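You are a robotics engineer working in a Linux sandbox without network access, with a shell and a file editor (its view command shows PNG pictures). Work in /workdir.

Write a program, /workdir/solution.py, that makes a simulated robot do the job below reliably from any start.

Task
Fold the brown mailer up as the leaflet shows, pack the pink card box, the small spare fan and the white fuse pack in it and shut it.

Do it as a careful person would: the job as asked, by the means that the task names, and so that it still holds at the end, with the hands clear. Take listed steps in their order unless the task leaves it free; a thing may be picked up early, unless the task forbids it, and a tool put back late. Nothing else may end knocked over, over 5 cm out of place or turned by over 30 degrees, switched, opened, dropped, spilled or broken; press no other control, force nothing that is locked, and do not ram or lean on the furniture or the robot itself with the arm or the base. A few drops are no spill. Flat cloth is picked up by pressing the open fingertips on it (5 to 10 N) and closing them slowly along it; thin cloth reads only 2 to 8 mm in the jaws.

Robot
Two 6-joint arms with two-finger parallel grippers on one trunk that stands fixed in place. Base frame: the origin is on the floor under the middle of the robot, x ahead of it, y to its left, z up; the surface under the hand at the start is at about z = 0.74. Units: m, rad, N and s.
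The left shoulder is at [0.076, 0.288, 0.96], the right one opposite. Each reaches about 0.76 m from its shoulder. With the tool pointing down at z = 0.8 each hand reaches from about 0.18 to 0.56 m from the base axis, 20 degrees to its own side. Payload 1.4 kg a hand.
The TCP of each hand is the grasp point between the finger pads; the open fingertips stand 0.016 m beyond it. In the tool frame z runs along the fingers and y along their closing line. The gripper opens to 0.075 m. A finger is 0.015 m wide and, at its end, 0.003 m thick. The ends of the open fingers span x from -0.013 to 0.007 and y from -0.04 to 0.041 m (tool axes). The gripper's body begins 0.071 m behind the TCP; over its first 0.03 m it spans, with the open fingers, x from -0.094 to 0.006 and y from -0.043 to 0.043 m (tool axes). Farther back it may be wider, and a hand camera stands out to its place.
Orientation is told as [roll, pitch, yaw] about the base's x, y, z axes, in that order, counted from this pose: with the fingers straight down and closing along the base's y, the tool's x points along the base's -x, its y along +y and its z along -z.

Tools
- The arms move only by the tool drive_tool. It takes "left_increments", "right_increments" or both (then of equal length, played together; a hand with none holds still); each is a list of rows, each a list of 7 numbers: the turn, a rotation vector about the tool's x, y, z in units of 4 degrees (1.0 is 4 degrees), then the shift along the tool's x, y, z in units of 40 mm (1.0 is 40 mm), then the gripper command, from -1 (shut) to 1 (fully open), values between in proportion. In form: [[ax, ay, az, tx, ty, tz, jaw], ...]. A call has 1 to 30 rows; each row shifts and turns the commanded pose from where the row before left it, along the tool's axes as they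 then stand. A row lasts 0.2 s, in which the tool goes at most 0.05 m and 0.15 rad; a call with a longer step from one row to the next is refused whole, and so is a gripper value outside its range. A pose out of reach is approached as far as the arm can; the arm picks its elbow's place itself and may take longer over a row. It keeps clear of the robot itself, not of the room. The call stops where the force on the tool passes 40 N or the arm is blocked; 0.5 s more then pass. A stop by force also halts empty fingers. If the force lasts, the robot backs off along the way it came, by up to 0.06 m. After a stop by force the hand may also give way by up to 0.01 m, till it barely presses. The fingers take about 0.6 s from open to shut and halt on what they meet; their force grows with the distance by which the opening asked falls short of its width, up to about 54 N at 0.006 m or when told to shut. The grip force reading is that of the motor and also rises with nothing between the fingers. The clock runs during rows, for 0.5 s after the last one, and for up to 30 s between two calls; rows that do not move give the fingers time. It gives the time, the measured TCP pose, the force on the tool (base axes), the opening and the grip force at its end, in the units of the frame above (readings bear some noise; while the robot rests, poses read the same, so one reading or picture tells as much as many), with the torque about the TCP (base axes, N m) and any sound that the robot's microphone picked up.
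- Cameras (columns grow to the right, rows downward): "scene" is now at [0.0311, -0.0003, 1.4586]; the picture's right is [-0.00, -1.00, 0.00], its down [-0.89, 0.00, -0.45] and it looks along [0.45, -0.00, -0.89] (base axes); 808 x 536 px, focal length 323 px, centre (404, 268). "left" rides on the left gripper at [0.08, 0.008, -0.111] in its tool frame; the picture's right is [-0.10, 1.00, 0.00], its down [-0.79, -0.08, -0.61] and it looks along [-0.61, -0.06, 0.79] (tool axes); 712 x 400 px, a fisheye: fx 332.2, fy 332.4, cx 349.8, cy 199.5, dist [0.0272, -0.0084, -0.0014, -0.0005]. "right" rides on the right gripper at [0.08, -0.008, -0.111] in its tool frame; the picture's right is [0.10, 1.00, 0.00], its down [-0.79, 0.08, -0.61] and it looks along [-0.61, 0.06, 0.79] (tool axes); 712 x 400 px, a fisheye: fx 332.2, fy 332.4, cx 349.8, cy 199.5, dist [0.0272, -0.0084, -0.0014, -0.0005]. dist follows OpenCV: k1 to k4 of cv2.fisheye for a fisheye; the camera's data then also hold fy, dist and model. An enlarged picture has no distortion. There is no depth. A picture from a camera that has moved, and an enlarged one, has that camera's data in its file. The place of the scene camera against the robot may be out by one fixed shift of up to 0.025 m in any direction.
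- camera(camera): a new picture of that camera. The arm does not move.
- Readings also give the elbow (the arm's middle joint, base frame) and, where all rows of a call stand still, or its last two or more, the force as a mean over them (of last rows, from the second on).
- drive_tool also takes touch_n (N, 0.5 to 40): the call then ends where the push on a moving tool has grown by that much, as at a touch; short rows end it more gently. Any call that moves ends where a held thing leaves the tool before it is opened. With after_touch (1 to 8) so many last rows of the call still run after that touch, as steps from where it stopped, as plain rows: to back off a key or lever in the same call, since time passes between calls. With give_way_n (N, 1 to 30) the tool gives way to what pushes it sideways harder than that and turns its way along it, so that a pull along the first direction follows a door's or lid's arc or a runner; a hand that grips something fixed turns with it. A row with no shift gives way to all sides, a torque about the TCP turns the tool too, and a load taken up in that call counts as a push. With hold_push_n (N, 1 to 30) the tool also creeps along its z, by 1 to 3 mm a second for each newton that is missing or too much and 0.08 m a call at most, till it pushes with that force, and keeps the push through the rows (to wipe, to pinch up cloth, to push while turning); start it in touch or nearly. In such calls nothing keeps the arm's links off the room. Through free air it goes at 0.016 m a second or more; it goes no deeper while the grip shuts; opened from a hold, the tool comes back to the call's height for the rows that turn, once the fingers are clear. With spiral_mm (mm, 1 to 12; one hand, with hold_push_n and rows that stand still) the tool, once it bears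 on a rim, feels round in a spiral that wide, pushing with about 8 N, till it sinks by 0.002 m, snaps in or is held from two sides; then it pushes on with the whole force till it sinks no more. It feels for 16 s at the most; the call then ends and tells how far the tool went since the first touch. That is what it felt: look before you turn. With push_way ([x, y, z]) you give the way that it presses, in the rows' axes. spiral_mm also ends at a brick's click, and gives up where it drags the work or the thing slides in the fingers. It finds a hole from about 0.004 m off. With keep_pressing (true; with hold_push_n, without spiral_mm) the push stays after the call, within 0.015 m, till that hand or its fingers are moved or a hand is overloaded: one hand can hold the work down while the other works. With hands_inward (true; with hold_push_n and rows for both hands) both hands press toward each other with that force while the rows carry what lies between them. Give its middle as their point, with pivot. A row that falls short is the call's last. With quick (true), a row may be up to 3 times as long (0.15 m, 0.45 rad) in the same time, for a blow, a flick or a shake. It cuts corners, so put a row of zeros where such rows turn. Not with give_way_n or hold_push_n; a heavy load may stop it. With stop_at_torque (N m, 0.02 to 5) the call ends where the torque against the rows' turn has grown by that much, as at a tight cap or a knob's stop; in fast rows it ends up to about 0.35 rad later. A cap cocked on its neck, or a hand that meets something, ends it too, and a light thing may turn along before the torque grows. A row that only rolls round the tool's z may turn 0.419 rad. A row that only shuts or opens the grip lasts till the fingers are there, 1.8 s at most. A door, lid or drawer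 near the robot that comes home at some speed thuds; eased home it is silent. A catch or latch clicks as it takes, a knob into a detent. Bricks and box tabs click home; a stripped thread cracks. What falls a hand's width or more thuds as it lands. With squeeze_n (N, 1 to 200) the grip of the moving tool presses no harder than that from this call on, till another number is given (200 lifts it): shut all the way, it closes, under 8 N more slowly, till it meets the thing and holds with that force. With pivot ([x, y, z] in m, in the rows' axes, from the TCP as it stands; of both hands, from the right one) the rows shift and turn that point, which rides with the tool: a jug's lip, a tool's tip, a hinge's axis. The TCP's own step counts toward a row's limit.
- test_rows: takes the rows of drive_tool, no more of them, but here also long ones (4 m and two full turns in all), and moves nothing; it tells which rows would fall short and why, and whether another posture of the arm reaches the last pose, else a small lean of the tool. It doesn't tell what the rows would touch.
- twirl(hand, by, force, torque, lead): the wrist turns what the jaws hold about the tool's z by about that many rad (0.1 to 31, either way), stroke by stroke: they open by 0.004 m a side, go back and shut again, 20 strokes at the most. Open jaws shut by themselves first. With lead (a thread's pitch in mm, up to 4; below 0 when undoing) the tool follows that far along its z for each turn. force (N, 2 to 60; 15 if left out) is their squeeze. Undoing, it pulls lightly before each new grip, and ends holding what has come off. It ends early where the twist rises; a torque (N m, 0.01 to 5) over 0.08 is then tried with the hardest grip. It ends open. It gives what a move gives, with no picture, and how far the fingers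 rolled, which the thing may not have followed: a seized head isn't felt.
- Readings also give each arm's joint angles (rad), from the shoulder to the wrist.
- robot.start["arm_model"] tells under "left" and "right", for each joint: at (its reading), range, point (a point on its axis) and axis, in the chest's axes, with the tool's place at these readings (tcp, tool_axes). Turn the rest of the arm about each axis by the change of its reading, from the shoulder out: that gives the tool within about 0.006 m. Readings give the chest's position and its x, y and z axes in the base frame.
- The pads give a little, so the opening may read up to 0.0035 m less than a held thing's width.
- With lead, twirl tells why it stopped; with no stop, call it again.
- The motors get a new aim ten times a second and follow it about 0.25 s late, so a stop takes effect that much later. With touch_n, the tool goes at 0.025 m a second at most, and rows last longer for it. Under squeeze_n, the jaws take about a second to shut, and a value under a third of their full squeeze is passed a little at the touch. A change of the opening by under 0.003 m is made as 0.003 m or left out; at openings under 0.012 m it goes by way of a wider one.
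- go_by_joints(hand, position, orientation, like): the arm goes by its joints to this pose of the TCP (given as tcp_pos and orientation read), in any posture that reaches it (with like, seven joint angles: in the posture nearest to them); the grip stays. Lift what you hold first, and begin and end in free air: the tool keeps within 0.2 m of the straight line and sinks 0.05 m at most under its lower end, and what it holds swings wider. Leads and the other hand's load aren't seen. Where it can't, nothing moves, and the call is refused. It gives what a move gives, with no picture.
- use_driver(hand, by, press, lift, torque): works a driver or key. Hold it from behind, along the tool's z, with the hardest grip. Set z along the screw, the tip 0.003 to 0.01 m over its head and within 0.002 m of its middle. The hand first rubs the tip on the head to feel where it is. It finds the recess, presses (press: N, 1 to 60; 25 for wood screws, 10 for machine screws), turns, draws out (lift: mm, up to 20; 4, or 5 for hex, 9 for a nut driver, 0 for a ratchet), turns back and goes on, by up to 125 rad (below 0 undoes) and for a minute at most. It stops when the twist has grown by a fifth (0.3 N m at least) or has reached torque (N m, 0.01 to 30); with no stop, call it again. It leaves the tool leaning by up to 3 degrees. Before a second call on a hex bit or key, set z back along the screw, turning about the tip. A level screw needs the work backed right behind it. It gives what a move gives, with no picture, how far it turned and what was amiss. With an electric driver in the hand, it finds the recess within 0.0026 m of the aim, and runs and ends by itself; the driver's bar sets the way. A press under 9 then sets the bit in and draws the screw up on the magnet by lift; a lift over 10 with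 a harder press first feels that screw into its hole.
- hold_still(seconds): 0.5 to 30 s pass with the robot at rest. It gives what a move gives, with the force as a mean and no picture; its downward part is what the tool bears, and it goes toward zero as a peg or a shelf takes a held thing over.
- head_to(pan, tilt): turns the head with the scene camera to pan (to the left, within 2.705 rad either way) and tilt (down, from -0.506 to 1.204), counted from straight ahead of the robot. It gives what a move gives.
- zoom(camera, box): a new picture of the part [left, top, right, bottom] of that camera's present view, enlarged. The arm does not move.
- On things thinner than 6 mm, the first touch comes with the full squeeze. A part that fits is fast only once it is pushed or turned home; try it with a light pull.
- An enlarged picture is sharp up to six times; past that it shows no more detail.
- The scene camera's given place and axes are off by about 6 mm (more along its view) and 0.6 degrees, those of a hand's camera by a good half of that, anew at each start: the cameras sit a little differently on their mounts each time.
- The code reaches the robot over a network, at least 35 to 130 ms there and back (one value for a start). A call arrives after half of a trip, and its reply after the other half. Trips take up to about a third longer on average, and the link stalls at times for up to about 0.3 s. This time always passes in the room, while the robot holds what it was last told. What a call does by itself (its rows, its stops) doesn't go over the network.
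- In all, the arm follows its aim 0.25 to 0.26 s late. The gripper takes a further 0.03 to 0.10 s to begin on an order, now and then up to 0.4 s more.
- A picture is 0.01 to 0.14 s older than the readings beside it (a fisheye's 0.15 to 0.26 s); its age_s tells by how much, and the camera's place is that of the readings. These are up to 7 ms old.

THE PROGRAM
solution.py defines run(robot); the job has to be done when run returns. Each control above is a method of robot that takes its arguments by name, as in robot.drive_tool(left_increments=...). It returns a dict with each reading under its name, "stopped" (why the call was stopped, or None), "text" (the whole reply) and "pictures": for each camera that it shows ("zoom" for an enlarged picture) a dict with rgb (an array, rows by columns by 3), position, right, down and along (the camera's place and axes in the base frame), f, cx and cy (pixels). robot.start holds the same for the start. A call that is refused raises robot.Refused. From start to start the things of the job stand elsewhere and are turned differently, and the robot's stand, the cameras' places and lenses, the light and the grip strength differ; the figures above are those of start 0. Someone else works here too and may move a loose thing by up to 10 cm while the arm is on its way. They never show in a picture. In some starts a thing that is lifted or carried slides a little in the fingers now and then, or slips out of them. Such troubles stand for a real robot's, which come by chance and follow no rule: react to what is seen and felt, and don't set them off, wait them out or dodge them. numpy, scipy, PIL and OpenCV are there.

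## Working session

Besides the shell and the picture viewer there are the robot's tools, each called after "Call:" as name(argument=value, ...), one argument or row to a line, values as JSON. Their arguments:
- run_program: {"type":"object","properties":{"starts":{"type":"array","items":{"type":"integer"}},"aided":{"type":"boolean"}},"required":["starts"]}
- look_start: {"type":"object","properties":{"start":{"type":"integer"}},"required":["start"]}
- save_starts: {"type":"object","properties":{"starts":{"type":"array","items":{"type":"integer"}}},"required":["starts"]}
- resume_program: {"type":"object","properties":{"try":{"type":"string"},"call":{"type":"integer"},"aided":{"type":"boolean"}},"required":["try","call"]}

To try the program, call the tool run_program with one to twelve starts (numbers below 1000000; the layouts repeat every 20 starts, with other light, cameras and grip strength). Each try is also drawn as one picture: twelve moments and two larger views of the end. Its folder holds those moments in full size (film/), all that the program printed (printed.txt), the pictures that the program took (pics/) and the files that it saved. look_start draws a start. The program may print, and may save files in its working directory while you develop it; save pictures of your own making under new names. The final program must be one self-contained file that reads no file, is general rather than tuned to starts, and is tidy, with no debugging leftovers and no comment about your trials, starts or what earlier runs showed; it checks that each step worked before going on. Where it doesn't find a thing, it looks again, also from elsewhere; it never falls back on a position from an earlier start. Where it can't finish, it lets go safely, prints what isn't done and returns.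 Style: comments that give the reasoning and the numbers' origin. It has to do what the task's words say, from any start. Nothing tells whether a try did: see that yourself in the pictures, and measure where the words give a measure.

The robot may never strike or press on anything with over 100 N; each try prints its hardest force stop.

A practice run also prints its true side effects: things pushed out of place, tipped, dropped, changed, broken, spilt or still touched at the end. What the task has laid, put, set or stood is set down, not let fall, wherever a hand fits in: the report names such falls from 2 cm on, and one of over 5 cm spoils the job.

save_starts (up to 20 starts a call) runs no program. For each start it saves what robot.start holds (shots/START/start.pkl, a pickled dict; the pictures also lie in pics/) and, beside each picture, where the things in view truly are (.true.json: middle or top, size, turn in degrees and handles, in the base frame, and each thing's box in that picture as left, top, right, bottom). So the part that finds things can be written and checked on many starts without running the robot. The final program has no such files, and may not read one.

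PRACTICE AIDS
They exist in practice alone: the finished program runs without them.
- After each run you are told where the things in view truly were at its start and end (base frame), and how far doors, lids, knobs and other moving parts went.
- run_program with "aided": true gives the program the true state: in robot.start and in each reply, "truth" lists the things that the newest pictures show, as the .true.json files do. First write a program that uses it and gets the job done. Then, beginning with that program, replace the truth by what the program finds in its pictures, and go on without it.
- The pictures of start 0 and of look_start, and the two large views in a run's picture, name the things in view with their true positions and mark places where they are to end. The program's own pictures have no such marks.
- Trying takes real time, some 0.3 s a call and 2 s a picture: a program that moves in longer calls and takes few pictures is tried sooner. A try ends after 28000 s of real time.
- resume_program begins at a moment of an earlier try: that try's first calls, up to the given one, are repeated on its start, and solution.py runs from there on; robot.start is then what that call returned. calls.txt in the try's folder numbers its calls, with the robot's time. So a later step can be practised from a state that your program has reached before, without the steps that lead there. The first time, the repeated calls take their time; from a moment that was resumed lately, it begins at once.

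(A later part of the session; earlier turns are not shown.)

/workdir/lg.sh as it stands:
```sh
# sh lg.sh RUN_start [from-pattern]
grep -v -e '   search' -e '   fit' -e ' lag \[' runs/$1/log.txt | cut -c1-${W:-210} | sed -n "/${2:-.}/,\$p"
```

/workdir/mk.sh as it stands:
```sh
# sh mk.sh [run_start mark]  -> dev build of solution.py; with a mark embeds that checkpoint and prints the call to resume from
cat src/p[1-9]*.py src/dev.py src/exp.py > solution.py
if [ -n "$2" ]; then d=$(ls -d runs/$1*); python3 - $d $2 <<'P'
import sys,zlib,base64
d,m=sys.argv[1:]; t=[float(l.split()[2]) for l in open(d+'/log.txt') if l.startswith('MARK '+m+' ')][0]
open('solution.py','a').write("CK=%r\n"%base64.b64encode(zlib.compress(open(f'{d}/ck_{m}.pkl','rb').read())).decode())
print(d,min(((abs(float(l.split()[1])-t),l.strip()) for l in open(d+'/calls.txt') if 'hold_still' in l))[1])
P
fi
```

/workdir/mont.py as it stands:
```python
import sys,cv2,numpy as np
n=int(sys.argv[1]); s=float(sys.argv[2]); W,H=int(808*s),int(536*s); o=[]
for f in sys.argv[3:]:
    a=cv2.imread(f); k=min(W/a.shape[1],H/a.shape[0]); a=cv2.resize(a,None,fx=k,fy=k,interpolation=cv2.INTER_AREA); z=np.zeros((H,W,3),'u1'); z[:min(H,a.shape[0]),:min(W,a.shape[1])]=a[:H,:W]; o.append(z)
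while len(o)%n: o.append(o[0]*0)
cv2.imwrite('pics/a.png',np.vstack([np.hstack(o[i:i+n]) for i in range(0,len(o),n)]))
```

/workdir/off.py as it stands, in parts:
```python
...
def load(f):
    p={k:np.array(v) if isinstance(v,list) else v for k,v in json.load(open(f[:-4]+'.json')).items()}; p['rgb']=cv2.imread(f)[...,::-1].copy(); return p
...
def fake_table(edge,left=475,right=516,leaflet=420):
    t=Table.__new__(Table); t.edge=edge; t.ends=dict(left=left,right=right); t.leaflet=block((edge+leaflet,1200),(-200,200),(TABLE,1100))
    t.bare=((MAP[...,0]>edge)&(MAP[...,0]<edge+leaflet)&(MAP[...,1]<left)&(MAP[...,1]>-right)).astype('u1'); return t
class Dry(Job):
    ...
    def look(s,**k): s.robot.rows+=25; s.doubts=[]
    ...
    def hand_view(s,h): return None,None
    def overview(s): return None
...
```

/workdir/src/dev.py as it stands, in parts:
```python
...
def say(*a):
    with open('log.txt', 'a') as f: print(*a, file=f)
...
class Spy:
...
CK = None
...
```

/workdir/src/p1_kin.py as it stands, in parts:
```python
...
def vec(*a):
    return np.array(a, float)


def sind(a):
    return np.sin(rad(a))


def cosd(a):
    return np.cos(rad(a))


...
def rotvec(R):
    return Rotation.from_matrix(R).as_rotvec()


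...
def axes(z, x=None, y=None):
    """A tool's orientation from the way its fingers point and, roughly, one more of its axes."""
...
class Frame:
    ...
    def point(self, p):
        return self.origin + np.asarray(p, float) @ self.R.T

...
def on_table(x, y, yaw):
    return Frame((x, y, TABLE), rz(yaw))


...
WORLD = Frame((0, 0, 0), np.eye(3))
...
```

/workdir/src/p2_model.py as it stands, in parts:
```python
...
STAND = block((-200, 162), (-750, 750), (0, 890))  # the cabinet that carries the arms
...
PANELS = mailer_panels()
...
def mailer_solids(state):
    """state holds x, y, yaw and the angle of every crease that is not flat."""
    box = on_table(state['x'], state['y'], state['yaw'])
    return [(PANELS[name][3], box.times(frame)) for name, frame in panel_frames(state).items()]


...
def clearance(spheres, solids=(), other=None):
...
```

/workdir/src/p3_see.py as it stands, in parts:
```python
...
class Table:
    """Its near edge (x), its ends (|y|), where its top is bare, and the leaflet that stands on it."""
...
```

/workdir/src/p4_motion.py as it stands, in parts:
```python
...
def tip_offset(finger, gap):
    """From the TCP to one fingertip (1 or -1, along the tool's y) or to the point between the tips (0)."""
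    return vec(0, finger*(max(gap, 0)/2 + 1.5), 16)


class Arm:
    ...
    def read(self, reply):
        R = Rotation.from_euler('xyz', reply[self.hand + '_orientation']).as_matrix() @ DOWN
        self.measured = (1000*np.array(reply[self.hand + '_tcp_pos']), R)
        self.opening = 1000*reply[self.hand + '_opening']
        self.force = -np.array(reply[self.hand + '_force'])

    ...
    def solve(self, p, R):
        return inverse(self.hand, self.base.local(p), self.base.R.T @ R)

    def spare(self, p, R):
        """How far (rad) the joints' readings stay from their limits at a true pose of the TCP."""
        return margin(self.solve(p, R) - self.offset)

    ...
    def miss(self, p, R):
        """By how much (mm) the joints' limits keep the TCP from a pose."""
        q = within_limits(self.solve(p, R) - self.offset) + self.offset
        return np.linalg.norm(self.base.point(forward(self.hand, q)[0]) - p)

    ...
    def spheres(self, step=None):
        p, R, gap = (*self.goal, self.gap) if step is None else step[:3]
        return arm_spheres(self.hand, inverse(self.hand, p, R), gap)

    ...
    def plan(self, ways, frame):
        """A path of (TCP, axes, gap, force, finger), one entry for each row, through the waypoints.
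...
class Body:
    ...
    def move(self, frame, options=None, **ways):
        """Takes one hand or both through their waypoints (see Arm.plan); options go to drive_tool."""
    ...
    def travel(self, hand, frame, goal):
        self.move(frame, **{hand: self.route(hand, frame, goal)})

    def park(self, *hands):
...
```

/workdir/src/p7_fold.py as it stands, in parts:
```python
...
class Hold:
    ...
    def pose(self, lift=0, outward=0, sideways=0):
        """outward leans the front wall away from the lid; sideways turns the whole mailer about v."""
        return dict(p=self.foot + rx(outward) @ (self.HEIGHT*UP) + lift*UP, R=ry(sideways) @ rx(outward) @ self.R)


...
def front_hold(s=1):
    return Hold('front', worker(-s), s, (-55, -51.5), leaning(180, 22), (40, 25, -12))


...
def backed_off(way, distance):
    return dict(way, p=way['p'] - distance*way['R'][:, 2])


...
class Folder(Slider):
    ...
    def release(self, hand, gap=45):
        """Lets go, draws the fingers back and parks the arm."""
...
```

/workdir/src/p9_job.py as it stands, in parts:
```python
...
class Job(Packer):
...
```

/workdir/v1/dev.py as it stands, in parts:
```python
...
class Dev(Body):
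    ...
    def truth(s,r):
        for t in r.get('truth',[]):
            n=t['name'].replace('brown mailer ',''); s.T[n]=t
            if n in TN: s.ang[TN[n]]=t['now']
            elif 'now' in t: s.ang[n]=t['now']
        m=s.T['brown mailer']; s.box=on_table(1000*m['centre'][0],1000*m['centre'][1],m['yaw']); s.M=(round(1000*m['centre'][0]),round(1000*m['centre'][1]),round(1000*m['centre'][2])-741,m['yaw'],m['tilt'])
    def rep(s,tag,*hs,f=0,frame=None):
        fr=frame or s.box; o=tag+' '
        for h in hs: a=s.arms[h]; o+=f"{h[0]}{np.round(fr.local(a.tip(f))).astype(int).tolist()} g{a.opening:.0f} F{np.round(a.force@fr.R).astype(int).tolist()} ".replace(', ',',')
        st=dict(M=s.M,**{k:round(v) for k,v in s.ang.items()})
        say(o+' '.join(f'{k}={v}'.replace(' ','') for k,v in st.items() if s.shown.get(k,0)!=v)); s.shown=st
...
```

View /workdir/runs/078_start10/film.png

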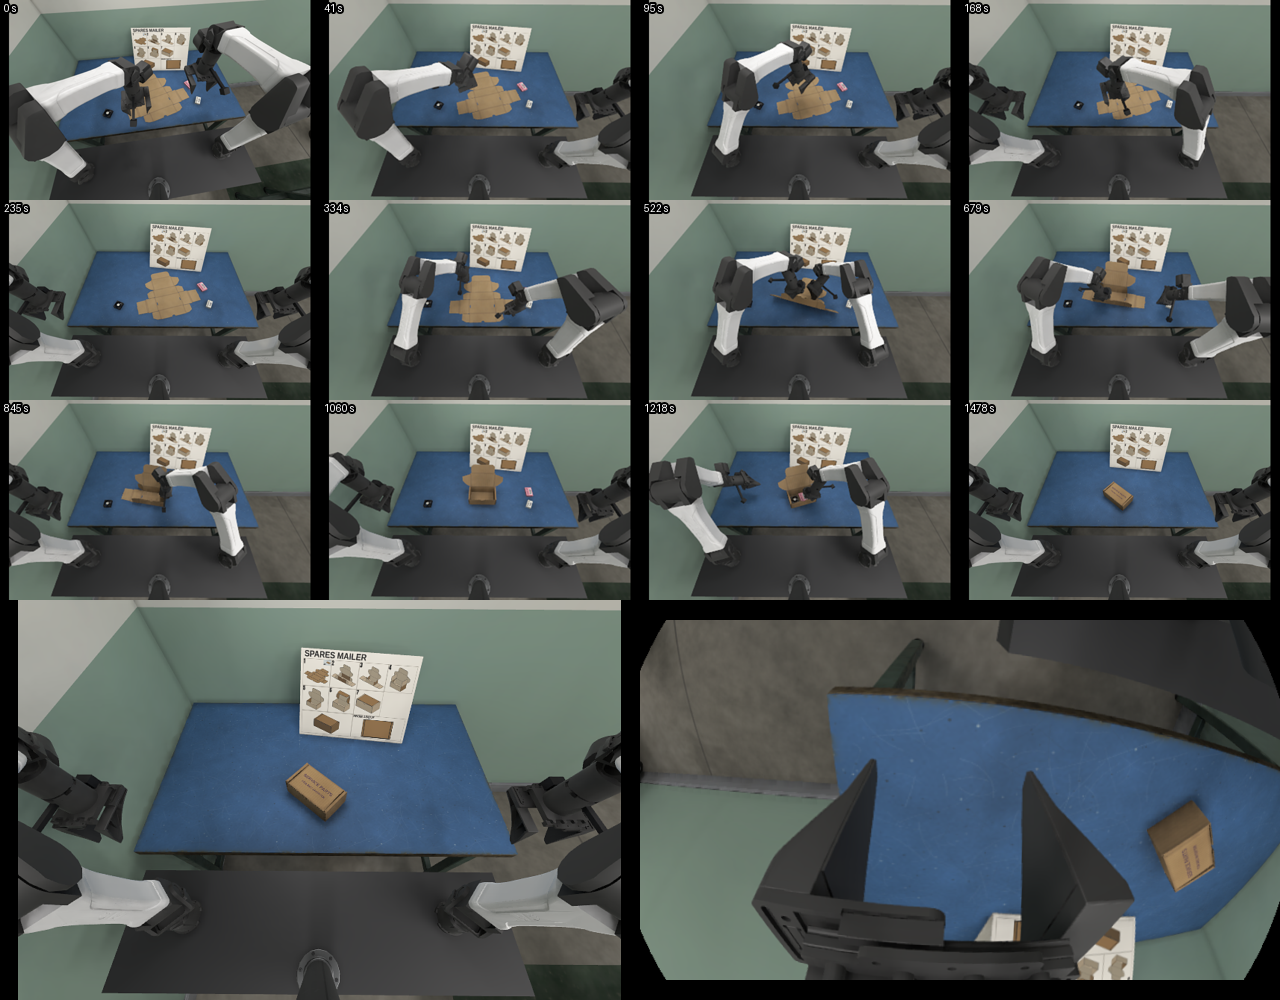

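```bash
cd /workdir; cp src/exp.py exp_normal.py; cat > src/exp.py <<'E'
def run(robot):
    job = Job(Spy(robot))
    try:
        job.table = Table(job.overview()); job.park()
        a = job.arms['right']
        for side, pitch, gap in ((-0.4, 13.5, 75), (-0.4, 17, 75), (-0.2, 13.5, 75), (0, 13.5, 75), (-0.4, 10, 75), (-0.6, 13.5, 75)):
            box = on_table(370, 0, -87); R = box.R @ axes((side, sind(pitch), -cosd(pitch)), x=(1, 0, 0))
            job.travel('right', WORLD, dict(p=box.point((50, -124, 60)), R=R, gap=gap, f=1))
            p0, R0 = a.sent
            p1 = box.point((50, -124, -13)) - R @ tip_offset(1, 75)
            spin = rotvec(R0.T @ R)
            rows = [[*np.degrees(spin)/4, *(R0.T @ (p1 - p0))/40, 1]] + [[0, 0, 0, *(R.T @ vec(-2, 0, 0))/40, 1]]*29
            t = robot.test_rows(right_increments=np.array(rows).tolist())['text']
            m = re.search(r'row (\d+)', t)
            k = int(m[1]) - 1 if m else 99
            p = p1 - (2*k, 0, 0)
            say(side, pitch, 'x', box.point((50, -115, 0))[0] - 2*k, 'clear', clearance(a.spheres((p, R, 75)), [STAND]), t[:200].replace('\n', ' | '))
    except Exception: say(traceback.format_exc())
E
sh mk.sh
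```

```text
(no output)
```

Call:
run_program(
  starts=[2],
  aided=true,
)

```text
start 2: the program ran to its end; ended at 30 s after 17 calls; force stops 0; side effects: none; picture: runs/079_start2/film.png
truly, at the start (base frame, m): brown mailer middle [0.496, -0.114, 0.741], turned -109.0 degrees; pink card box middle [0.568, -0.359, 0.748], turned 101.0 degrees; brown mailer inside top [0.5, -0.116, 0.743], turned -109.0 degrees; small spare fan middle [0.45, 0.184, 0.748], turned 99.0 degrees; white fuse pack middle [0.49, -0.401, 0.748], turned -113.0 degrees; brown mailer left front ear middle [0.455, 0.014, 0.741], turned to -0.0 degrees (shut 90.0, open 0.0); brown mailer front wall middle [0.418, -0.087, 0.741], turned to 0.0 degrees (shut 90.0, open 0.0); brown mailer right front ear middle [0.383, -0.189, 0.741], turned to -0.0 degrees (shut 90.0, open 0.0); brown mailer left outer wall middle [0.536, -0.001, 0.741], turned to -0.0 degrees (shut 90.0, open 0.0); brown mailer left wall top middle [0.547, 0.032, 0.741], turned to -0.0 degrees (shut 90.0, open 0.0); brown mailer left inner wall middle [0.558, 0.064, 0.741], turned to -0.0 degrees (shut 90.0, open 0.0); brown mailer right inner wall middle [0.433, -0.292, 0.741], turned to -0.0 degrees (shut 90.0, open 0.0); brown mailer right outer wall middle [0.456, -0.227, 0.741], turned to -0.0 degrees (shut 90.0, open 0.0); brown mailer left back ear middle [0.608, -0.04, 0.741], turned to 0.0 degrees (shut 90.0, open 0.0); brown mailer right wall top middle [0.445, -0.26, 0.741], turned to -0.0 degrees (shut 90.0, open 0.0); brown mailer back wall middle [0.574, -0.142, 0.741], turned to -0.0 degrees (shut 90.0, open 0.0)
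truly, at the end (base frame, m): brown mailer middle [0.496, -0.114, 0.741], turned -109.0 degrees; pink card box middle [0.568, -0.359, 0.748], turned 101.0 degrees; brown mailer inside top [0.5, -0.116, 0.743], turned -109.0 degrees; small spare fan middle [0.45, 0.184, 0.748], turned 99.0 degrees; white fuse pack middle [0.49, -0.401, 0.748], turned -113.0 degrees; brown mailer front wall middle [0.418, -0.087, 0.741], turned to 0.0 degrees (shut 90.0, open 0.0); brown mailer right front ear middle [0.383, -0.189, 0.741], turned to -0.0 degrees (shut 90.0, open 0.0); brown mailer left front ear middle [0.455, 0.014, 0.741], turned to -0.0 degrees (shut 90.0, open 0.0); brown mailer right outer wall middle [0.456, -0.227, 0.741], turned to -0.0 degrees (shut 90.0, open 0.0); brown mailer right wall top middle [0.445, -0.26, 0.741], turned to -0.0 degrees (shut 90.0, open 0.0); brown mailer left outer wall middle [0.536, -0.001, 0.741], turned to -0.0 degrees (shut 90.0, open 0.0); brown mailer right inner wall middle [0.433, -0.292, 0.741], turned to -0.0 degrees (shut 90.0, open 0.0); brown mailer left wall top middle [0.547, 0.032, 0.741], turned to -0.0 degrees (shut 90.0, open 0.0); brown mailer back wall middle [0.574, -0.142, 0.741], turned to -0.0 degrees (shut 90.0, open 0.0); brown mailer left inner wall middle [0.558, 0.064, 0.741], turned to -0.0 degrees (shut 90.0, open 0.0); brown mailer right back ear middle [0.537, -0.243, 0.741], turned to 0.0 degrees (shut 90.0, open 0.0)
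truly, parts that move: brown mailer left front ear turns from 90 (shut) to 0 (open) degrees: -0 at the start, -0 to -0 on the way, -0 at the end; brown mailer front wall turns from 90 (shut) to 0 (open) degrees: 0 at the start, 0 to 0 on the way, 0 at the end; brown mailer right front ear turns from 90 (shut) to 0 (open) degrees: -0 at the start, -0 to -0 on the way, -0 at the end; brown mailer left outer wall turns from 90 (shut) to 0 (open) degrees: -0 at the start, -0 to -0 on the way, -0 at the end; brown mailer left wall top turns from 90 (shut) to 0 (open) degrees: -0 at the start, -0 to -0 on the way, -0 at the end; brown mailer left inner wall turns from 90 (shut) to 0 (open) degrees: -0 at the start, -0 to -0 on the way, -0 at the end; brown mailer right inner wall turns from 90 (shut) to 0 (open) degrees: -0 at the start, -0 to -0 on the way, -0 at the end; brown mailer right outer wall turns from 90 (shut) to 0 (open) degrees: -0 at the start, -0 to -0 on the way, -0 at the end
```

```bash
cd /workdir; cat runs/079*/log.txt | cut -c1-330; cp exp_normal.py src/exp.py
```

```text
-0.4 13.5 x 221.77440131537122 clear 4.355096474320476 right hand would fall short: row 19, 20, 21, 22, 23, 24, 25, 26, 27, 28, 29, 30 (row 19: the arm would meet the robot's body; short by 0.004 m and 0.0 rad; no clear posture reaches the last pose from 
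-0.4 17 x 227.77440131537122 clear 4.226612501470896 right hand would fall short: row 16, 17, 18, 19, 20, 21, 22, 23, 24, 25, 26, 27, 28, 29, 30 (row 16: the arm would meet the robot's body; short by 0.003 m and 0.0 rad; no clear posture reaches the las
-0.2 13.5 x 219.77440131537122 clear 4.234102416988975 right hand would fall short: row 20, 21, 22, 23, 24, 25, 26, 27, 28, 29, 30 (row 20: the arm would meet the robot's body; short by 0.004 m and 0.0 rad; no clear posture reaches the last pose from here
0 13.5 x 217.77440131537122 clear 3.8556421369455904 right hand would fall short: row 21, 22, 23, 24, 25, 26, 27, 28, 29, 30 (row 21: the arm would meet the robot's body; short by 0.004 m and 0.0 rad; no clear posture reaches the last pose from here; it
-0.4 10 x 217.77440131537122 clear 6.645550413964344 right hand would fall short: row 21, 22, 23, 24, 25, 26, 27, 28, 29, 30 (row 21: the arm would meet the robot's body; short by 0.003 m and 0.0 rad; no clear posture reaches the last pose from here; it
-0.6 13.5 x 221.77440131537122 clear 3.491344982110718 right hand would fall short: row 19, 20, 21, 22, 23, 24, 25, 26, 27, 28, 29, 30 (row 19: the arm would meet the robot's body; short by 0.004 m and 0.0 rad; no clear posture reaches the last pose from 
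```

```bash
cd /workdir; for s in 0 2 3 4 5 6 9 10; do echo "-- $s"; sed -n '/== 12/,$p' runs/078_start$s/log.txt | grep -e 'seen' -e TROUBLE -e pinched -e '== 13' -e pressed | grep -e 'tuck=' -e TROUBLE -e '==' -e 'lid=.*~.*)$' -e pressed | cut -c1-190 | sed 's/wrong[0-9]* n[0-9]* //' | awk '!/back=/' | cut -c1-150; done; sh lg.sh 078_start7 '== 11' | head -30
```

```text
-- 0
   seen #113 x=468(+0.7~0.1) y=2(+1.8~0.1) yaw=-131(+0.2~0.1) lid=-21(+0.9~0.4) tuck=-2(-2.1~1.5)
1318 TROUBLE the right arm finds no free way l[-190,-496,210] g44.9 F[3,0,-2] r[520,117,214] g0.0 F[-1,-1,1] 
   seen #117 x=467(-0.1~0.1) y=3(+1.9~0.1) yaw=-130(-0.0~0.1) lid=-20(+0.8~0.4) tuck=-2(-2.0~1.5)
1349 TROUBLE the right arm finds no free way l[-198,-491,209] g45.2 F[3,-1,-1] r[522,111,215] g0.0 F[0,0,1] 
   seen #121 x=464(+0.5~0.1) y=2(+2.3~0.1) yaw=-130(+0.8~0.1) lid=-19(+1.3~0.4) tuck=-2(-2.0~1.4)
1395 pinched tuck r[24,95,181] g2.1 F[-2,2,0] tuck=-2
   seen #123 x=458(-0.1~0.1) y=9(+1.9~0.1) yaw=-131(+0.7~0.1) lid=3(+1.8~0.1) tuck=72(-1.7~1.0)
== 13 shut the lid
1436 TROUBLE the right arm finds no free way l[-187,-488,210] g44.9 F[1,0,-1] r[517,132,212] g40.0 F[1,-1,1] lid=1 tuck=74
1436 TROUBLE the right arm finds no free way l[-187,-488,210] g44.9 F[1,0,-1] r[517,132,212] g40.0 F[1,-1,1] 
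1436 TROUBLE the right arm finds no free way l[-187,-488,210] g44.9 F[1,0,-1] r[517,132,212] g40.0 F[1,-1,1] 
-- 2
   seen #117 x=461(-6.3~0.1) y=3(-2.5~0.1) yaw=-131(-0.0~0.1) lid=-22(+0.1~0.3) tuck=-4(-3.8~1.1)
1394 TROUBLE the right arm finds no free way l[-173,-475,213] g44.9 F[2,-1,-1] r[517,126,213] g0.0 F[1,0,1] 
   seen #121 x=460(-5.5~0.1) y=2(-1.9~0.1) yaw=-131(-0.8~0.1) lid=-20(+0.9~0.3) tuck=-4(-4.3~1.0)
1441 pinched tuck r[29,96,173] g1.9 F[-1,0,1] tuck=-4
   seen #123 x=452(-6.0~0.2) y=9(-1.7~0.1) yaw=-131(-0.7~0.1) lid=7(+2.5~0.1) tuck=70(-1.4~1.0)
== 13 shut the lid
1512 pressed r[18,-15,62] g57.9 F[0,-1,-7] lid=91 tuck=88
   seen #125 x=452(-7.1~0.1) y=9(-1.9~0.1) yaw=-132(-1.6~0.1) lid=90(-1.5~10.0) tuck=90(+1.9~10.0)
   seen #126 x=450(-8.6~0.3) y=10(-1.4~0.4) yaw=-131(-1.0~0.2) lid=86(-5.4~0.5)
-- 3
   seen #136 x=462(-0.5~0.1) y=1(-0.1~0.1) yaw=-131(-0.1~0.1) lid=-24(-0.1~0.4) tuck=-1(-1.3~1.3)
1576 TROUBLE the right arm finds no free way l[-191,-498,213] g44.9 F[4,0,-2] r[517,126,212] g0.0 F[0,-1,1] z=0
   seen #140 x=460(-0.1~0.1) y=3(+0.3~0.1) yaw=-131(+0.1~0.1) lid=-23(-0.2~0.4) tuck=-1(-1.2~1.3)
1608 TROUBLE the right arm finds no free way l[-192,-494,212] g44.9 F[4,0,-2] r[519,127,214] g0.0 F[0,0,1] 
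   seen #144 x=461(-0.7~0.1) y=4(-0.3~0.1) yaw=-131(+0.3~0.1) lid=-23(-0.1~0.4) tuck=-1(-1.4~1.3)
1639 TROUBLE the right arm finds no free way l[-192,-494,213] g45.0 F[4,-1,-2] r[521,124,214] g0.0 F[1,-1,0] 
-- 4
   seen #121 x=460(-2.8~0.1) y=3(+1.9~0.1) yaw=-131(-0.2~0.1) lid=-21(+0.6~0.4) tuck=-4(-4.5~1.3)
1279 TROUBLE the right arm finds no free way l[-185,-492,214] g44.8 F[3,-1,-2] r[518,125,213] g0.0 F[0,-1,0] 
   seen #125 x=460(-2.8~0.1) y=4(+2.7~0.1) yaw=-131(-0.5~0.1) lid=-21(+0.1~0.4) tuck=-4(-4.1~1.2)
1310 TROUBLE the right arm finds no free way l[-191,-489,214] g44.6 F[2,-1,-2] r[521,120,214] g0.0 F[1,0,0] 
   seen #129 x=460(-3.0~0.1) y=5(+2.6~0.1) yaw=-131(-0.6~0.1) lid=-20(+0.9~0.4) tuck=-4(-4.2~1.2)
1357 pinched tuck r[27,93,170] g1.9 F[3,-3,0] yaw=-131 tuck=-3
   seen #131 x=454(-2.9~0.1) y=11(+2.6~0.1) yaw=-130(-0.5~0.1) lid=10(+2.4~0.1) tuck=67(-1.0~1.0)
== 13 shut the lid
1425 pressed r[16,-15,63] g58.4 F[-2,0,-9] front=89 lid=92 tuck=88
   seen #133 x=454(-2.7~0.1) y=10(+2.5~0.1) yaw=-130(-0.3~0.1) lid=90(-1.5~10.0) tuck=90(+1.9~10.0)
   seen #134 x=451(-5.7~0.3) y=14(+5.5~0.3) yaw=-130(-0.1~0.2) lid=86(-5.3~0.6)
-- 5
   seen #143 x=462(-14.0~0.1) y=1(+0.3~0.1) yaw=-131(-0.1~0.1) lid=-22(+0.3~0.4) tuck=-4(-4.1~1.5)
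1518 pinched tuck r[29,99,161] g2.1 F[4,-3,0] tuck=-2 lid=-25
   seen #145 x=460(-14.3~0.1) y=7(-0.5~0.1) yaw=-130(-0.1~0.1) lid=14(+2.1~0.1) tuck=60(-1.1~0.9)
== 13 shut the lid
1588 pressed r[18,-18,62] g58.1 F[-2,0,-8] tuck=88 lid=92
   seen #147 x=464(-13.6~0.1) y=4(+0.3~0.1) yaw=-131(-0.7~0.1) lid=90(-1.5~10.0) tuck=90(+1.9~10.0)
   seen #148 x=463(-15.2~0.3) y=4(-0.1~0.3) yaw=-131(-0.8~0.2) lid=86(-5.7~0.5)
-- 6
   seen #120 x=462(+4.1~0.1) y=4(-4.4~0.1) yaw=-131(+0.2~0.1) lid=-20(+1.2~0.4) tuck=-4(-4.5~1.2)
1363 pinched tuck r[25,99,174] g2.2 F[3,-3,-2] tuck=-2
   seen #122 x=456(+3.6~0.1) y=9(-4.6~0.1) yaw=-131(-0.5~0.1) lid=7(+2.4~0.1) tuck=71(-1.6~1.0)
== 13 shut the lid
1431 pressed r[15,-6,64] g58.3 F[0,0,-8] lid=91 tuck=88
   seen #124 x=455(+4.0~0.1) y=10(-5.1~0.1) yaw=-131(+0.3~0.1) lid=90(-1.4~10.0) tuck=90(+1.9~10.0)
   seen #125 x=451(+0.2~0.3) y=13(-1.7~0.3) yaw=-130(+0.6~0.2) lid=87(-4.8~0.8)
-- 9
   seen #116 x=468(-14.1~0.1) y=2(-1.6~0.1) yaw=-130(-0.5~0.1) lid=-19(+0.5~0.3) tuck=-4(-4.1~1.2)
1288 TROUBLE the right arm finds no free way l[-192,-495,211] g44.8 F[4,0,0] r[524,114,214] g0.0 F[1,0,2] 
   seen #120 x=466(-14.2~0.1) y=4(-2.3~0.1) yaw=-130(-1.0~0.1) lid=-19(+0.5~0.3) tuck=-4(-4.1~1.2)
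1336 pinched tuck r[24,95,176] g2.0 F[2,-2,-1] tuck=-2
   seen #122 x=460(-14.2~0.1) y=10(-1.7~0.1) yaw=-130(-0.3~0.1) lid=5(+1.7~0.1) tuck=71(-1.0~1.0)
== 13 shut the lid
1407 pressed r[17,-12,62] g58.1 F[0,0,-7] lid=91 tuck=88
   seen #124 x=461(-14.1~0.1) y=10(-2.4~0.1) yaw=-130(-0.1~0.1) lid=90(-1.5~10.0) tuck=90(+1.9~10.0)
   seen #125 x=457(-17.5~0.3) y=10(-2.0~0.3) yaw=-130(-0.2~0.2) lid=86(-5.9~0.5)
-- 10
   seen #117 x=462(+6.4~0.1) y=4(-1.1~0.1) yaw=-131(-0.3~0.1) lid=-21(+0.9~0.4) tuck=-2(-2.5~1.4)
1366 pinched tuck r[27,97,181] g2.0 F[2,-2,-2] tuck=-3
   seen #119 x=456(+5.9~0.1) y=12(-0.3~0.1) yaw=-132(-0.1~0.1) lid=2(+1.8~0.1) tuck=73(-1.0~1.0)
== 13 shut the lid
1436 pressed r[17,-14,63] g57.8 F[2,0,-11] lid=92 tuck=88
   seen #121 x=456(+5.8~0.1) y=12(-0.3~0.1) yaw=-132(-0.1~0.1) lid=90(-1.5~10.0) tuck=90(+1.9~10.0)
   seen #122 x=453(+3.5~0.3) y=14(+1.6~0.3) yaw=-132(-0.2~0.2) lid=86(-5.7~0.5)
== 11 fold the right wing
   seen #119 wrong0 n244 x=454(-1.0~0.1) y=-12(+2.2~0.1) yaw=-72(-0.0~0.1)
   seen #120 wrong0 n127 x=454(-1.1~0.1) y=-12(+2.4~0.1) yaw=-72(-0.0~0.1)
1424 pinched wall l[-58,-43,31] g0.0 F[1,-1,-2] x=453 yaw=-70 innerL=86 topL=93 wingL=87 lid=-20
1424 TROUBLE the jaws did not close on the wall l[-58,-43,31] g0.0 F[1,-1,-2] r[360,-366,212] g45.2 F[-2,-1,-1] 
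['attempt:1984', '<lambda>:1967', 'fold_wing:1671', 'take:1367', 'pinch:1343']
   seen #121 wrong0 n210 x=449(-1.4~0.1) y=-11(+2.0~0.1) yaw=-70(+0.1~0.1)
   seen #122 wrong0 n115 x=449(-1.3~0.2) y=-11(+2.0~0.1) yaw=-70(+0.2~0.1)
1448 pinched wall l[-57,-44,26] g0.0 F[-1,-1,-2] x=445 y=-11 yaw=-67
1448 TROUBLE the jaws did not close on the wall l[-57,-44,26] g0.0 F[-1,-1,-2] r[348,-375,211] g45.2 F[-1,-1,0] 
['attempt:1984', '<lambda>:1967', 'fold_wing:1671', 'take:1367', 'pinch:1343']
   seen #123 wrong0 n187 x=443(-2.1~0.1) y=-9(+2.4~0.1) yaw=-67(-0.9~0.1)
   seen #124 wrong0 n100 x=443(-2.1~0.2) y=-8(+2.5~0.2) yaw=-67(-0.9~0.1)
1472 pinched wall l[-57,-42,30] g0.0 F[1,-2,-1] x=443 yaw=-65
1472 TROUBLE the jaws did not close on the wall l[-57,-42,30] g0.0 F[1,-2,-1] r[333,-389,212] g45.2 F[-1,0,0] 
['attempt:1984', '<lambda>:1967', 'fold_wing:1671', 'take:1367', 'pinch:1343']
```

```bash
cd /workdir; sh lg.sh 078_start7 '== 10' | head -32 | cut -c1-170; ls runs/078_start7/pics | tail -12; sh lg.sh 078_start7 '== 5' | grep -B25 -A22 TROUBLE | head -60 | cut -c1-150
```

```text
== 10 fold the left wing
   seen #115 wrong0 n206 x=461(-0.7~0.1) y=-18(+2.8~0.1) yaw=-90(-0.3~0.1)
   seen #116 wrong0 n141 x=461(-1.1~0.1) y=-18(+2.7~0.1) yaw=-90(-0.4~0.1)
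1350 pinched wall r[56,-51,27] g2.0 F[-1,0,-1] x=462
1352 carried r[55,-51,28] g2.0 F[1,-2,-1] x=455 y=-13 yaw=-72
   held [454.5 -11.5 -71.9]
   seen #117 wrong0 n174 x=454(-0.6~0.1) y=-11(+2.0~0.1) yaw=-72(+0.4~0.1) back=89(+0.1~0.4) lid=-22(-1.6~0.8)
1369 sweep 30 f1.5 l[120,45,110] g0.0 F[0,-4,3] wingL=19 lid=-19
1371 sweep 60 f2.0 l[106,23,114] g0.0 F[0,-3,4] wingL=53 lid=-6
1373 sweep 90 f2.3 l[79,26,125] g0.0 F[-1,-2,3] wingL=90 lid=-16
1375 sweep 120 f1.6 l[60,35,122] g0.0 F[-4,3,-1] wingL=118 lid=-22
1376 sweep 140 f1.4 l[49,44,116] g0.0 F[-5,4,-1] wingL=136 lid=-24
1378 sweep 156 f1.0 l[42,49,112] g0.0 F[-3,2,-1] wingL=148 lid=-26
   seen #118 wrong0 n182 x=454(-1.1~0.1) y=-12(+2.1~0.1) yaw=-72(+0.2~0.1) wingL=90(+3.5~9.1) lid=-22(-1.1~0.2)
MARK s11 1398.8
== 11 fold the right wing
   seen #119 wrong0 n244 x=454(-1.0~0.1) y=-12(+2.2~0.1) yaw=-72(-0.0~0.1)
   seen #120 wrong0 n127 x=454(-1.1~0.1) y=-12(+2.4~0.1) yaw=-72(-0.0~0.1)
1424 pinched wall l[-58,-43,31] g0.0 F[1,-1,-2] x=453 yaw=-70 innerL=86 topL=93 wingL=87 lid=-20
1424 TROUBLE the jaws did not close on the wall l[-58,-43,31] g0.0 F[1,-1,-2] r[360,-366,212] g45.2 F[-2,-1,-1] 
['attempt:1984', '<lambda>:1967', 'fold_wing:1671', 'take:1367', 'pinch:1343']
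   seen #121 wrong0 n210 x=449(-1.4~0.1) y=-11(+2.0~0.1) yaw=-70(+0.1~0.1)
   seen #122 wrong0 n115 x=449(-1.3~0.2) y=-11(+2.0~0.1) yaw=-70(+0.2~0.1)
1448 pinched wall l[-57,-44,26] g0.0 F[-1,-1,-2] x=445 y=-11 yaw=-67
1448 TROUBLE the jaws did not close on the wall l[-57,-44,26] g0.0 F[-1,-1,-2] r[348,-375,211] g45.2 F[-1,-1,0] 
['attempt:1984', '<lambda>:1967', 'fold_wing:1671', 'take:1367', 'pinch:1343']
   seen #123 wrong0 n187 x=443(-2.1~0.1) y=-9(+2.4~0.1) yaw=-67(-0.9~0.1)
   seen #124 wrong0 n100 x=443(-2.1~0.2) y=-8(+2.5~0.2) yaw=-67(-0.9~0.1)
1472 pinched wall l[-57,-42,30] g0.0 F[1,-2,-1] x=443 yaw=-65
1472 TROUBLE the jaws did not close on the wall l[-57,-42,30] g0.0 F[1,-2,-1] r[333,-389,212] g45.2 F[-1,0,0] 
['attempt:1984', '<lambda>:1967', 'fold_wing:1671', 'take:1367', 'pinch:1343']
573_zoom.json
573_zoom.png
576_zoom.json
576_zoom.png
583_zoom.json
583_zoom.png
586_zoom.json
586_zoom.png
592_zoom.json
592_zoom.png
595_zoom.json
595_zoom.png
MARK flapR 762.9
776 nudged r[123,59,117] g0.0 F[0,-6,2] z=5 tilt=5 topR=1 outerR=32 front=92 back=90 wingR=6
784 side up z=1 tilt=0 innerR=4 topR=4 outerR=87 front=88 beR=89 back=87 wingR=0
789 roll 90 innerR=10 topR=79 outerR=90
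792 roll 160 innerR=59 topR=99
   NOTE stopped in row 2 (right hand): the held thing left the tool; the commanded pose is now the measured one
799 squeeze (55.1, 37.5) r[85,1,11] g8.4 F[4,-3,2] innerR=112 topR=68
804 light (54.8, 13.3) r[84,1,11] g8.8 F[0,-1,0] innerR=110 topR=70
805 drag 12 (55.1, 13.7) r[86,-2,9] g8.8 F[1,-1,-11] 
807 drag 16 (55.3, 35.1) r[87,-3,7] g8.4 F[-1,1,-15] innerR=106 topR=75
808 drag 20 (55.1, 35.1) r[87,-3,7] g8.4 F[1,-1,-19] 
812 drag 21 (54.4, 35.3) r[88,-4,6] g8.4 F[1,-1,-20] 
816 drag 22 (55.2, 34.8) r[87,-3,7] g8.4 F[-1,1,-21] 
821 drag 23 (54.8, 35.3) r[87,-4,6] g8.4 F[-1,0,-22] 
   seen #75 wrong0 n188 x=455(-0.9~0.1) y=46(+2.5~0.1) yaw=-101(-0.5~0.1) outerR=89(-1.0~0.3) topR=81(+5.4~10.0) innerR=99(-3.7~10.0) back=87(+0.5~0.4
848 nudged r[122,59,113] g0.0 F[0,-5,2] z=3 tilt=3 innerR=102 topR=78 front=91 back=91 wingR=6
858 squeeze (55.2, 34.2) r[85,-2,11] g8.8 F[1,1,0] z=1 tilt=0 front=88 wingR=0
862 light (54.5, 31.2) r[85,-3,11] g8.8 F[1,1,0] 
863 drag 12 (55.3, 30.8) r[86,-5,10] g8.8 F[-1,2,-13] 
864 drag 16 (54.8, 30.6) r[87,-6,9] g8.8 F[1,0,-15] 
866 drag 20 (54.5, 30.2) r[87,-7,8] g8.8 F[1,0,-19] 
869 drag 21 (55.0, 30.4) r[87,-7,8] g8.8 F[0,2,-21] 
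873 drag 22 (54.8, 30.4) r[88,-7,8] g8.8 F[0,3,-22] 
878 drag 23 (55.1, 30.6) r[89,-7,7] g8.8 F[0,3,-23] 
   seen #76 wrong0 n206 x=455(-1.0~0.1) y=46(+3.7~0.1) yaw=-101(-0.4~0.1) outerR=89(-1.0~0.3) topR=81(+2.5~10.0) innerR=99(-1.7~10.0) back=91(+0.5~0.5
892 TROUBLE the side wall did not click into its slot l[-58,-54,26] g2.4 F[0,0,-13] r[551,-131,210] g25.6 F[0,-2,-1] 
['attempt:1984', '<lambda>:1963', 'fold_side:1667']
   seen #77 wrong43 n265 x=455(-1.0~0.1) y=46(+3.6~0.1) yaw=-101(-0.3~0.0)
   seen #78 wrong35 n223 x=455(-1.0~0.1) y=46(+3.6~0.1) yaw=-101(-0.3~0.1)
916 pinched wall l[-55,-55,28] g2.4 F[1,1,-2] x=452 front=90
919 carried l[-55,-51,29] g2.4 F[1,6,0] x=460 y=36
   held [ 459.5   39.2 -100.4]
   seen #79 wrong0 n185 x=460(-0.3~0.1) y=39(+2.9~0.1) yaw=-101(+0.2~0.1) back=92(+1.0~0.5) lid=-21(-3.5~0.9)
MARK earsR 922.9
MARK flapR 923.9
936 nudged r[121,63,110] g0.0 F[-1,-4,1] z=3 tilt=2 wingR=4
946 squeeze (55.1, 37.5) r[85,-1,10] g8.4 F[0,1,0] z=1 tilt=0 topR=80 front=88 wingR=1
949 light (54.4, 11.4) r[85,-1,10] g9.2 F[0,0,0] 
   NOTE heard: click
951 drag 12 (55.4, 11.1) r[85,-3,8] g9.2 F[3,-1,-12] innerR=100
   seen #80 wrong0 n203 x=459(-1.0~0.1) y=40(+3.7~0.1) yaw=-101(+0.2~0.1) outerR=89(-0.9~0.3) topR=81(+1.3~10.0) innerR=99(-0.5~10.0) back=92(+1.2~0.5
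MARK s6 965.7
== 6 fold the left side
   seen #81 wrong0 n202 x=459(-1.0~0.1) y=40(+3.5~0.1) yaw=-101(+0.2~0.1)
   seen #82 wrong0 n108 x=459(-1.2~0.1) y=40(+3.7~0.2) yaw=-101(+0.1~0.1)
980 pinched wall r[86,0,27] g8.4 F[-2,4,-2] 
994 carried r[85,0,28] g8.4 F[1,-1,0] y=-63 yaw=-81
   held [457.3 -60.1 -80.5]
--
1318 grip white r[52,4,74] g54.4 F[3,-4,0] 
1322 grip white r[57,2,4] g54.4 F[-3,4,-2] back=90
   seen #113 wrong0 n212 x=461(-0.7~0.1) y=-18(+2.9~0.1) yaw=-90(-0.3~0.1)
   item white None in box [59.9  0.9 11. ] tilt 0
   covered 4487 6013 share 0.87
MARK s10 1337.6
== 10 fold the left wing
   seen #115 wrong0 n206 x=461(-0.7~0.1) y=-18(+2.8~0.1) yaw=-90(-0.3~0.1)
   seen #116 wrong0 n141 x=461(-1.1~0.1) y=-18(+2.7~0.1) yaw=-90(-0.4~0.1)
1350 pinched wall r[56,-51,27] g2.0 F[-1,0,-1] x=462
1352 carried r[55,-51,28] g2.0 F[1,-2,-1] x=455 y=-13 yaw=-72
```

```bash
cd /workdir; ls runs/078_start7/pics/*.png | tail -7; ls runs/078_start7/film; python3 mont.py 3 0.55 $(ls runs/078_start7/pics/*.png | tail -7 | head -6); grep -n -e 'drive_tool' -e hold runs/078_start7/calls.txt | sed -n '/ 1399\./,$p' | head -8 | cut -c1-200; grep -e CAL -e RESYNC runs/078_start7/log.txt
```

```text
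runs/078_start7/pics/567_zoom.png
runs/078_start7/pics/573_zoom.png
runs/078_start7/pics/576_zoom.png
runs/078_start7/pics/583_zoom.png
runs/078_start7/pics/586_zoom.png
runs/078_start7/pics/592_zoom.png
runs/078_start7/pics/595_zoom.png
00_0s.png
01_36s.png
02_91s.png
03_174s.png
04_234s.png
05_361s.png
06_526s.png
07_694s.png
08_859s.png
09_1072s.png
10_1246s.png
11_1483s.png
CAL cost 34 28 worst rms [0.7 0.8 0.9 0.9] blank err [-0.8, 2.3, 0.1]
CAL cost 34 28 worst rms [0.7 0.8 0.9 0.9] blank err [-0.8, 2.3, 0.1]
```

View /workdir/pics/a.png

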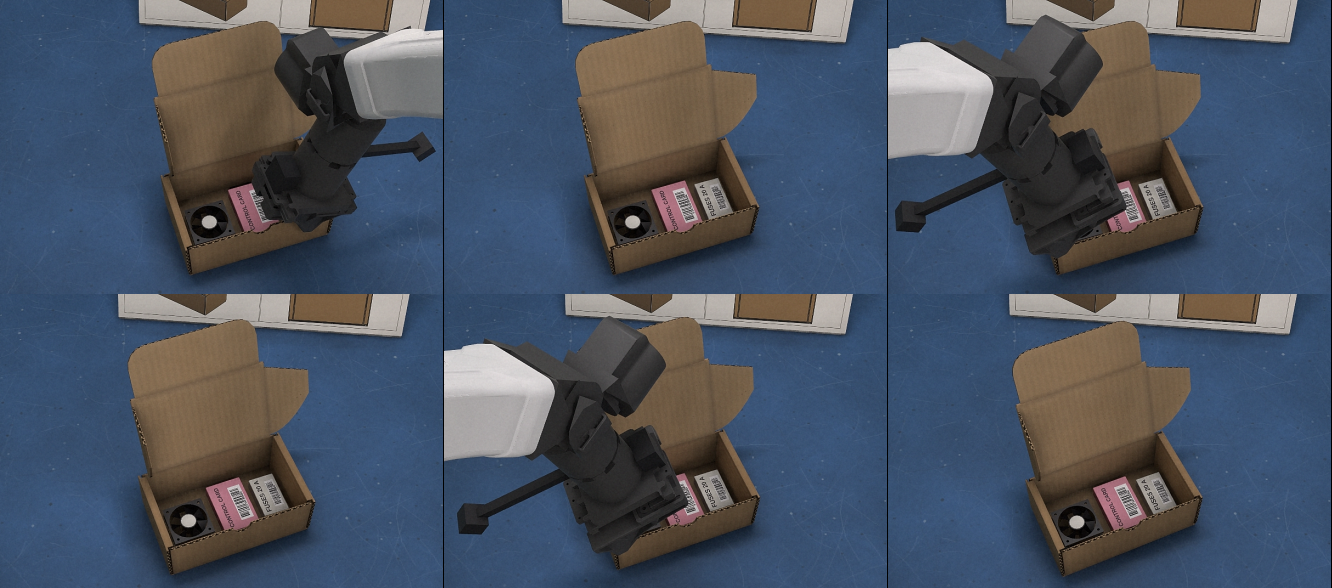

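```bash
cd /workdir; cat >> off.py <<'E'
def from_mark(run,mark):
    """A Dry job in the state of a checkpoint."""
    global CK
    d=glob.glob(f'runs/{run}*')[0]; c=Dry(int(d.split('start')[1])%20); CK=base64.b64encode(zlib.compress(open(f'{d}/ck_{mark}.pkl','rb').read())); c.resume()
    c.table.bare=fake_table(c.table.edge).bare
    return c
E
cat > t_.py <<'E'
from off import *
c=from_mark('078_start7','s11'); a=c.arms['left']; h=front_hold()
print(a.offset, a.base.origin, c.mailer)
for d in (70,35,0):
    w=backed_off(h.pose(),d); s=a.plan([dict(w,gap=45,n=1)],c.box)[-1]
    q=a.solve(*s[:2])-a.offset
    print(d,np.round(q,2).tolist(),a.spare(*s[:2]),a.miss(*s[:2]),{n:round(clearance(a.spheres(s),[p])) for n,p in zip(PANELS,mailer_solids(c.mailer)) if clearance(a.spheres(s),[p])<25})
E
python3 t_.py; tail -75 runs/078_start7/calls.txt | head -30 | cut -c1-250
```

```text
[-0.  0. -0.  0.  0.  0.] [14.8  2.7 -4.5] {'x': np.float64(453.93329467857416), 'y': np.float64(-11.920721595656705), 'yaw': np.float64(-71.82215919038475), 'front': np.float64(83.95325632545338), 'back': np.float64(89.17873354362989), 'lid': np.float64(-22.46018549077497), 'back_earR': np.float64(83.31890166656575), 'back_earL': np.float64(87.31664268771674), 'front_earR': np.float64(88.0), 'outerR': np.float64(88.6534161847638), 'topR': np.float64(81.0), 'innerR': np.float64(99.0), 'front_earL': np.float64(88.0), 'outerL': np.float64(89.54579126440808), 'topL': np.float64(81.0), 'innerL': np.float64(99.0), 'wingL': np.float64(90.4489010123118)}
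70 [0.64, 0.43, 1.83, 0.55, 1.34, -0.61] 0.7629490624667336 7.553172887309252e-14 {}
35 [0.66, 0.52, 1.83, 0.45, 1.35, -0.59] 0.7667364350937331 1.2789769243681803e-13 {'front': 13, 'front_earL': 7, 'outerL': 10, 'topL': 5, 'innerL': 3}
0 [0.68, 0.62, 1.82, 0.36, 1.35, -0.57] 0.7535918155205246 1.139086659085919e-13 {'front': 14, 'front_earL': 8, 'back_earL': 24, 'outerL': 11, 'topL': 6, 'innerL': 4}
473 1293.6 s zoom
474 1293.9 s zoom
475 1294.0 s camera
476 1295.0 s zoom
477 1301.6 s drive_tool
478 1302.7 s hold_still
479 1302.8 s camera
480 1309.0 s drive_tool
481 1310.4 s drive_tool
482 1314.0 s drive_tool
483 1314.1 s zoom
484 1318.2 s drive_tool
485 1321.8 s drive_tool
486 1324.0 s drive_tool
487 1326.2 s drive_tool
488 1327.2 s drive_tool
489 1334.0 s drive_tool
490 1336.0 s drive_tool
491 1336.1 s zoom
492 1336.5 s zoom
493 1337.6 s hold_still
494 1337.6 s zoom
495 1344.7 s drive_tool
496 1345.4 s drive_tool
497 1345.5 s zoom
498 1349.8 s drive_tool
499 1351.8 s drive_tool
500 1351.9 s zoom
501 1354.2 s drive_tool
502 1361.0 s drive_tool
```

```bash
cd /workdir; grep -A3 '== 11' runs/078_start10/log.txt | cut -c1-150; python3 - <<'E'
import pickle,glob
def all_(f):
    f=open(f,'rb'); o=[]
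    try:
        while 1: o.append(pickle.load(f))
    except EOFError: return o
for s in (7,10):
    T=all_(f'runs/078_start{s}/truth.pkl'); P=sorted(glob.glob(f'runs/078_start{s}/pics/*.png'))
    print(len(T),len(P),P[-(len(T)-(119 if s==7 else 113)):][:3])
E
```

```text
== 11 fold the right wing
   seen #112 wrong0 n229 x=450(+5.6~0.1) y=-13(-0.6~0.1) yaw=-72(-0.3~0.1)
   seen #113 wrong0 n122 x=449(+5.5~0.1) y=-12(-0.3~0.1) yaw=-72(-0.3~0.1)
1282 pinched wall l[-56,-50,26] g2.0 F[1,1,-1] topL=94 innerL=85 wingL=86 lid=-23
124 127 ['runs/078_start7/pics/576_zoom.png', 'runs/078_start7/pics/583_zoom.png', 'runs/078_start7/pics/586_zoom.png']
122 125 ['runs/078_start10/pics/527_zoom.png', 'runs/078_start10/pics/542_zoom.png', 'runs/078_start10/pics/545_zoom.png']
```

View /workdir/runs/078_start7/pics/576_zoom.png

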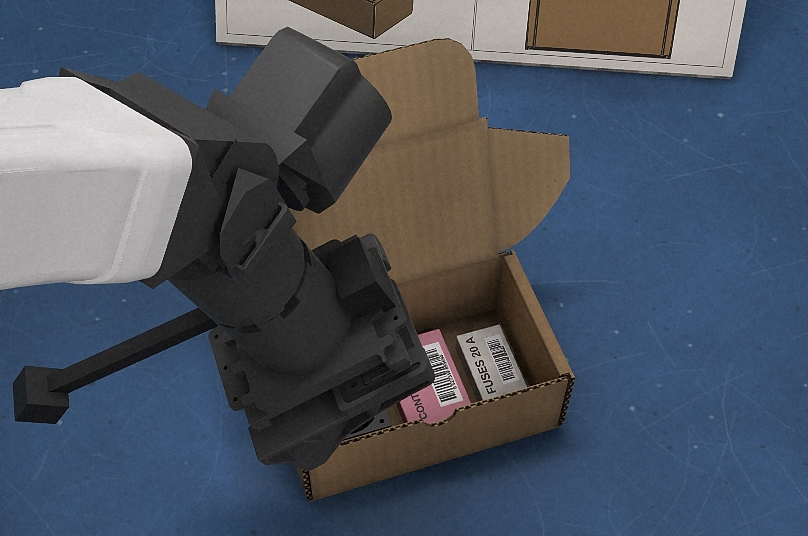

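```bash
cd /workdir; cat > src/exp.py <<'E'
def run(robot):
    job = Job(Spy(robot)); job.resume()
    try:
        for u in (-55, -48):
            h = front_hold(); h.foot[0] = u
            job.look()
            job.travel('left', job.box, dict(backed_off(h.pose(), 70), gap=45)); job.rep('above', 'left')
            job.hand_view('left')
            job.move(job.box, dict(squeeze_n=200), left=[dict(h.pose(), gap=45, step=10)]); job.rep('down', 'left')
            job.hand_view('left')
            job.move(job.box, left=[dict(gap=-5, n=6)]); job.rep('shut', 'left')
            job.hand_view('left')
            job.release('left')
    except Exception: say(traceback.format_exc())
E
sh mk.sh 078_start7 s11
```

```text
runs/078_start7 516 1398.8 s hold_still
```

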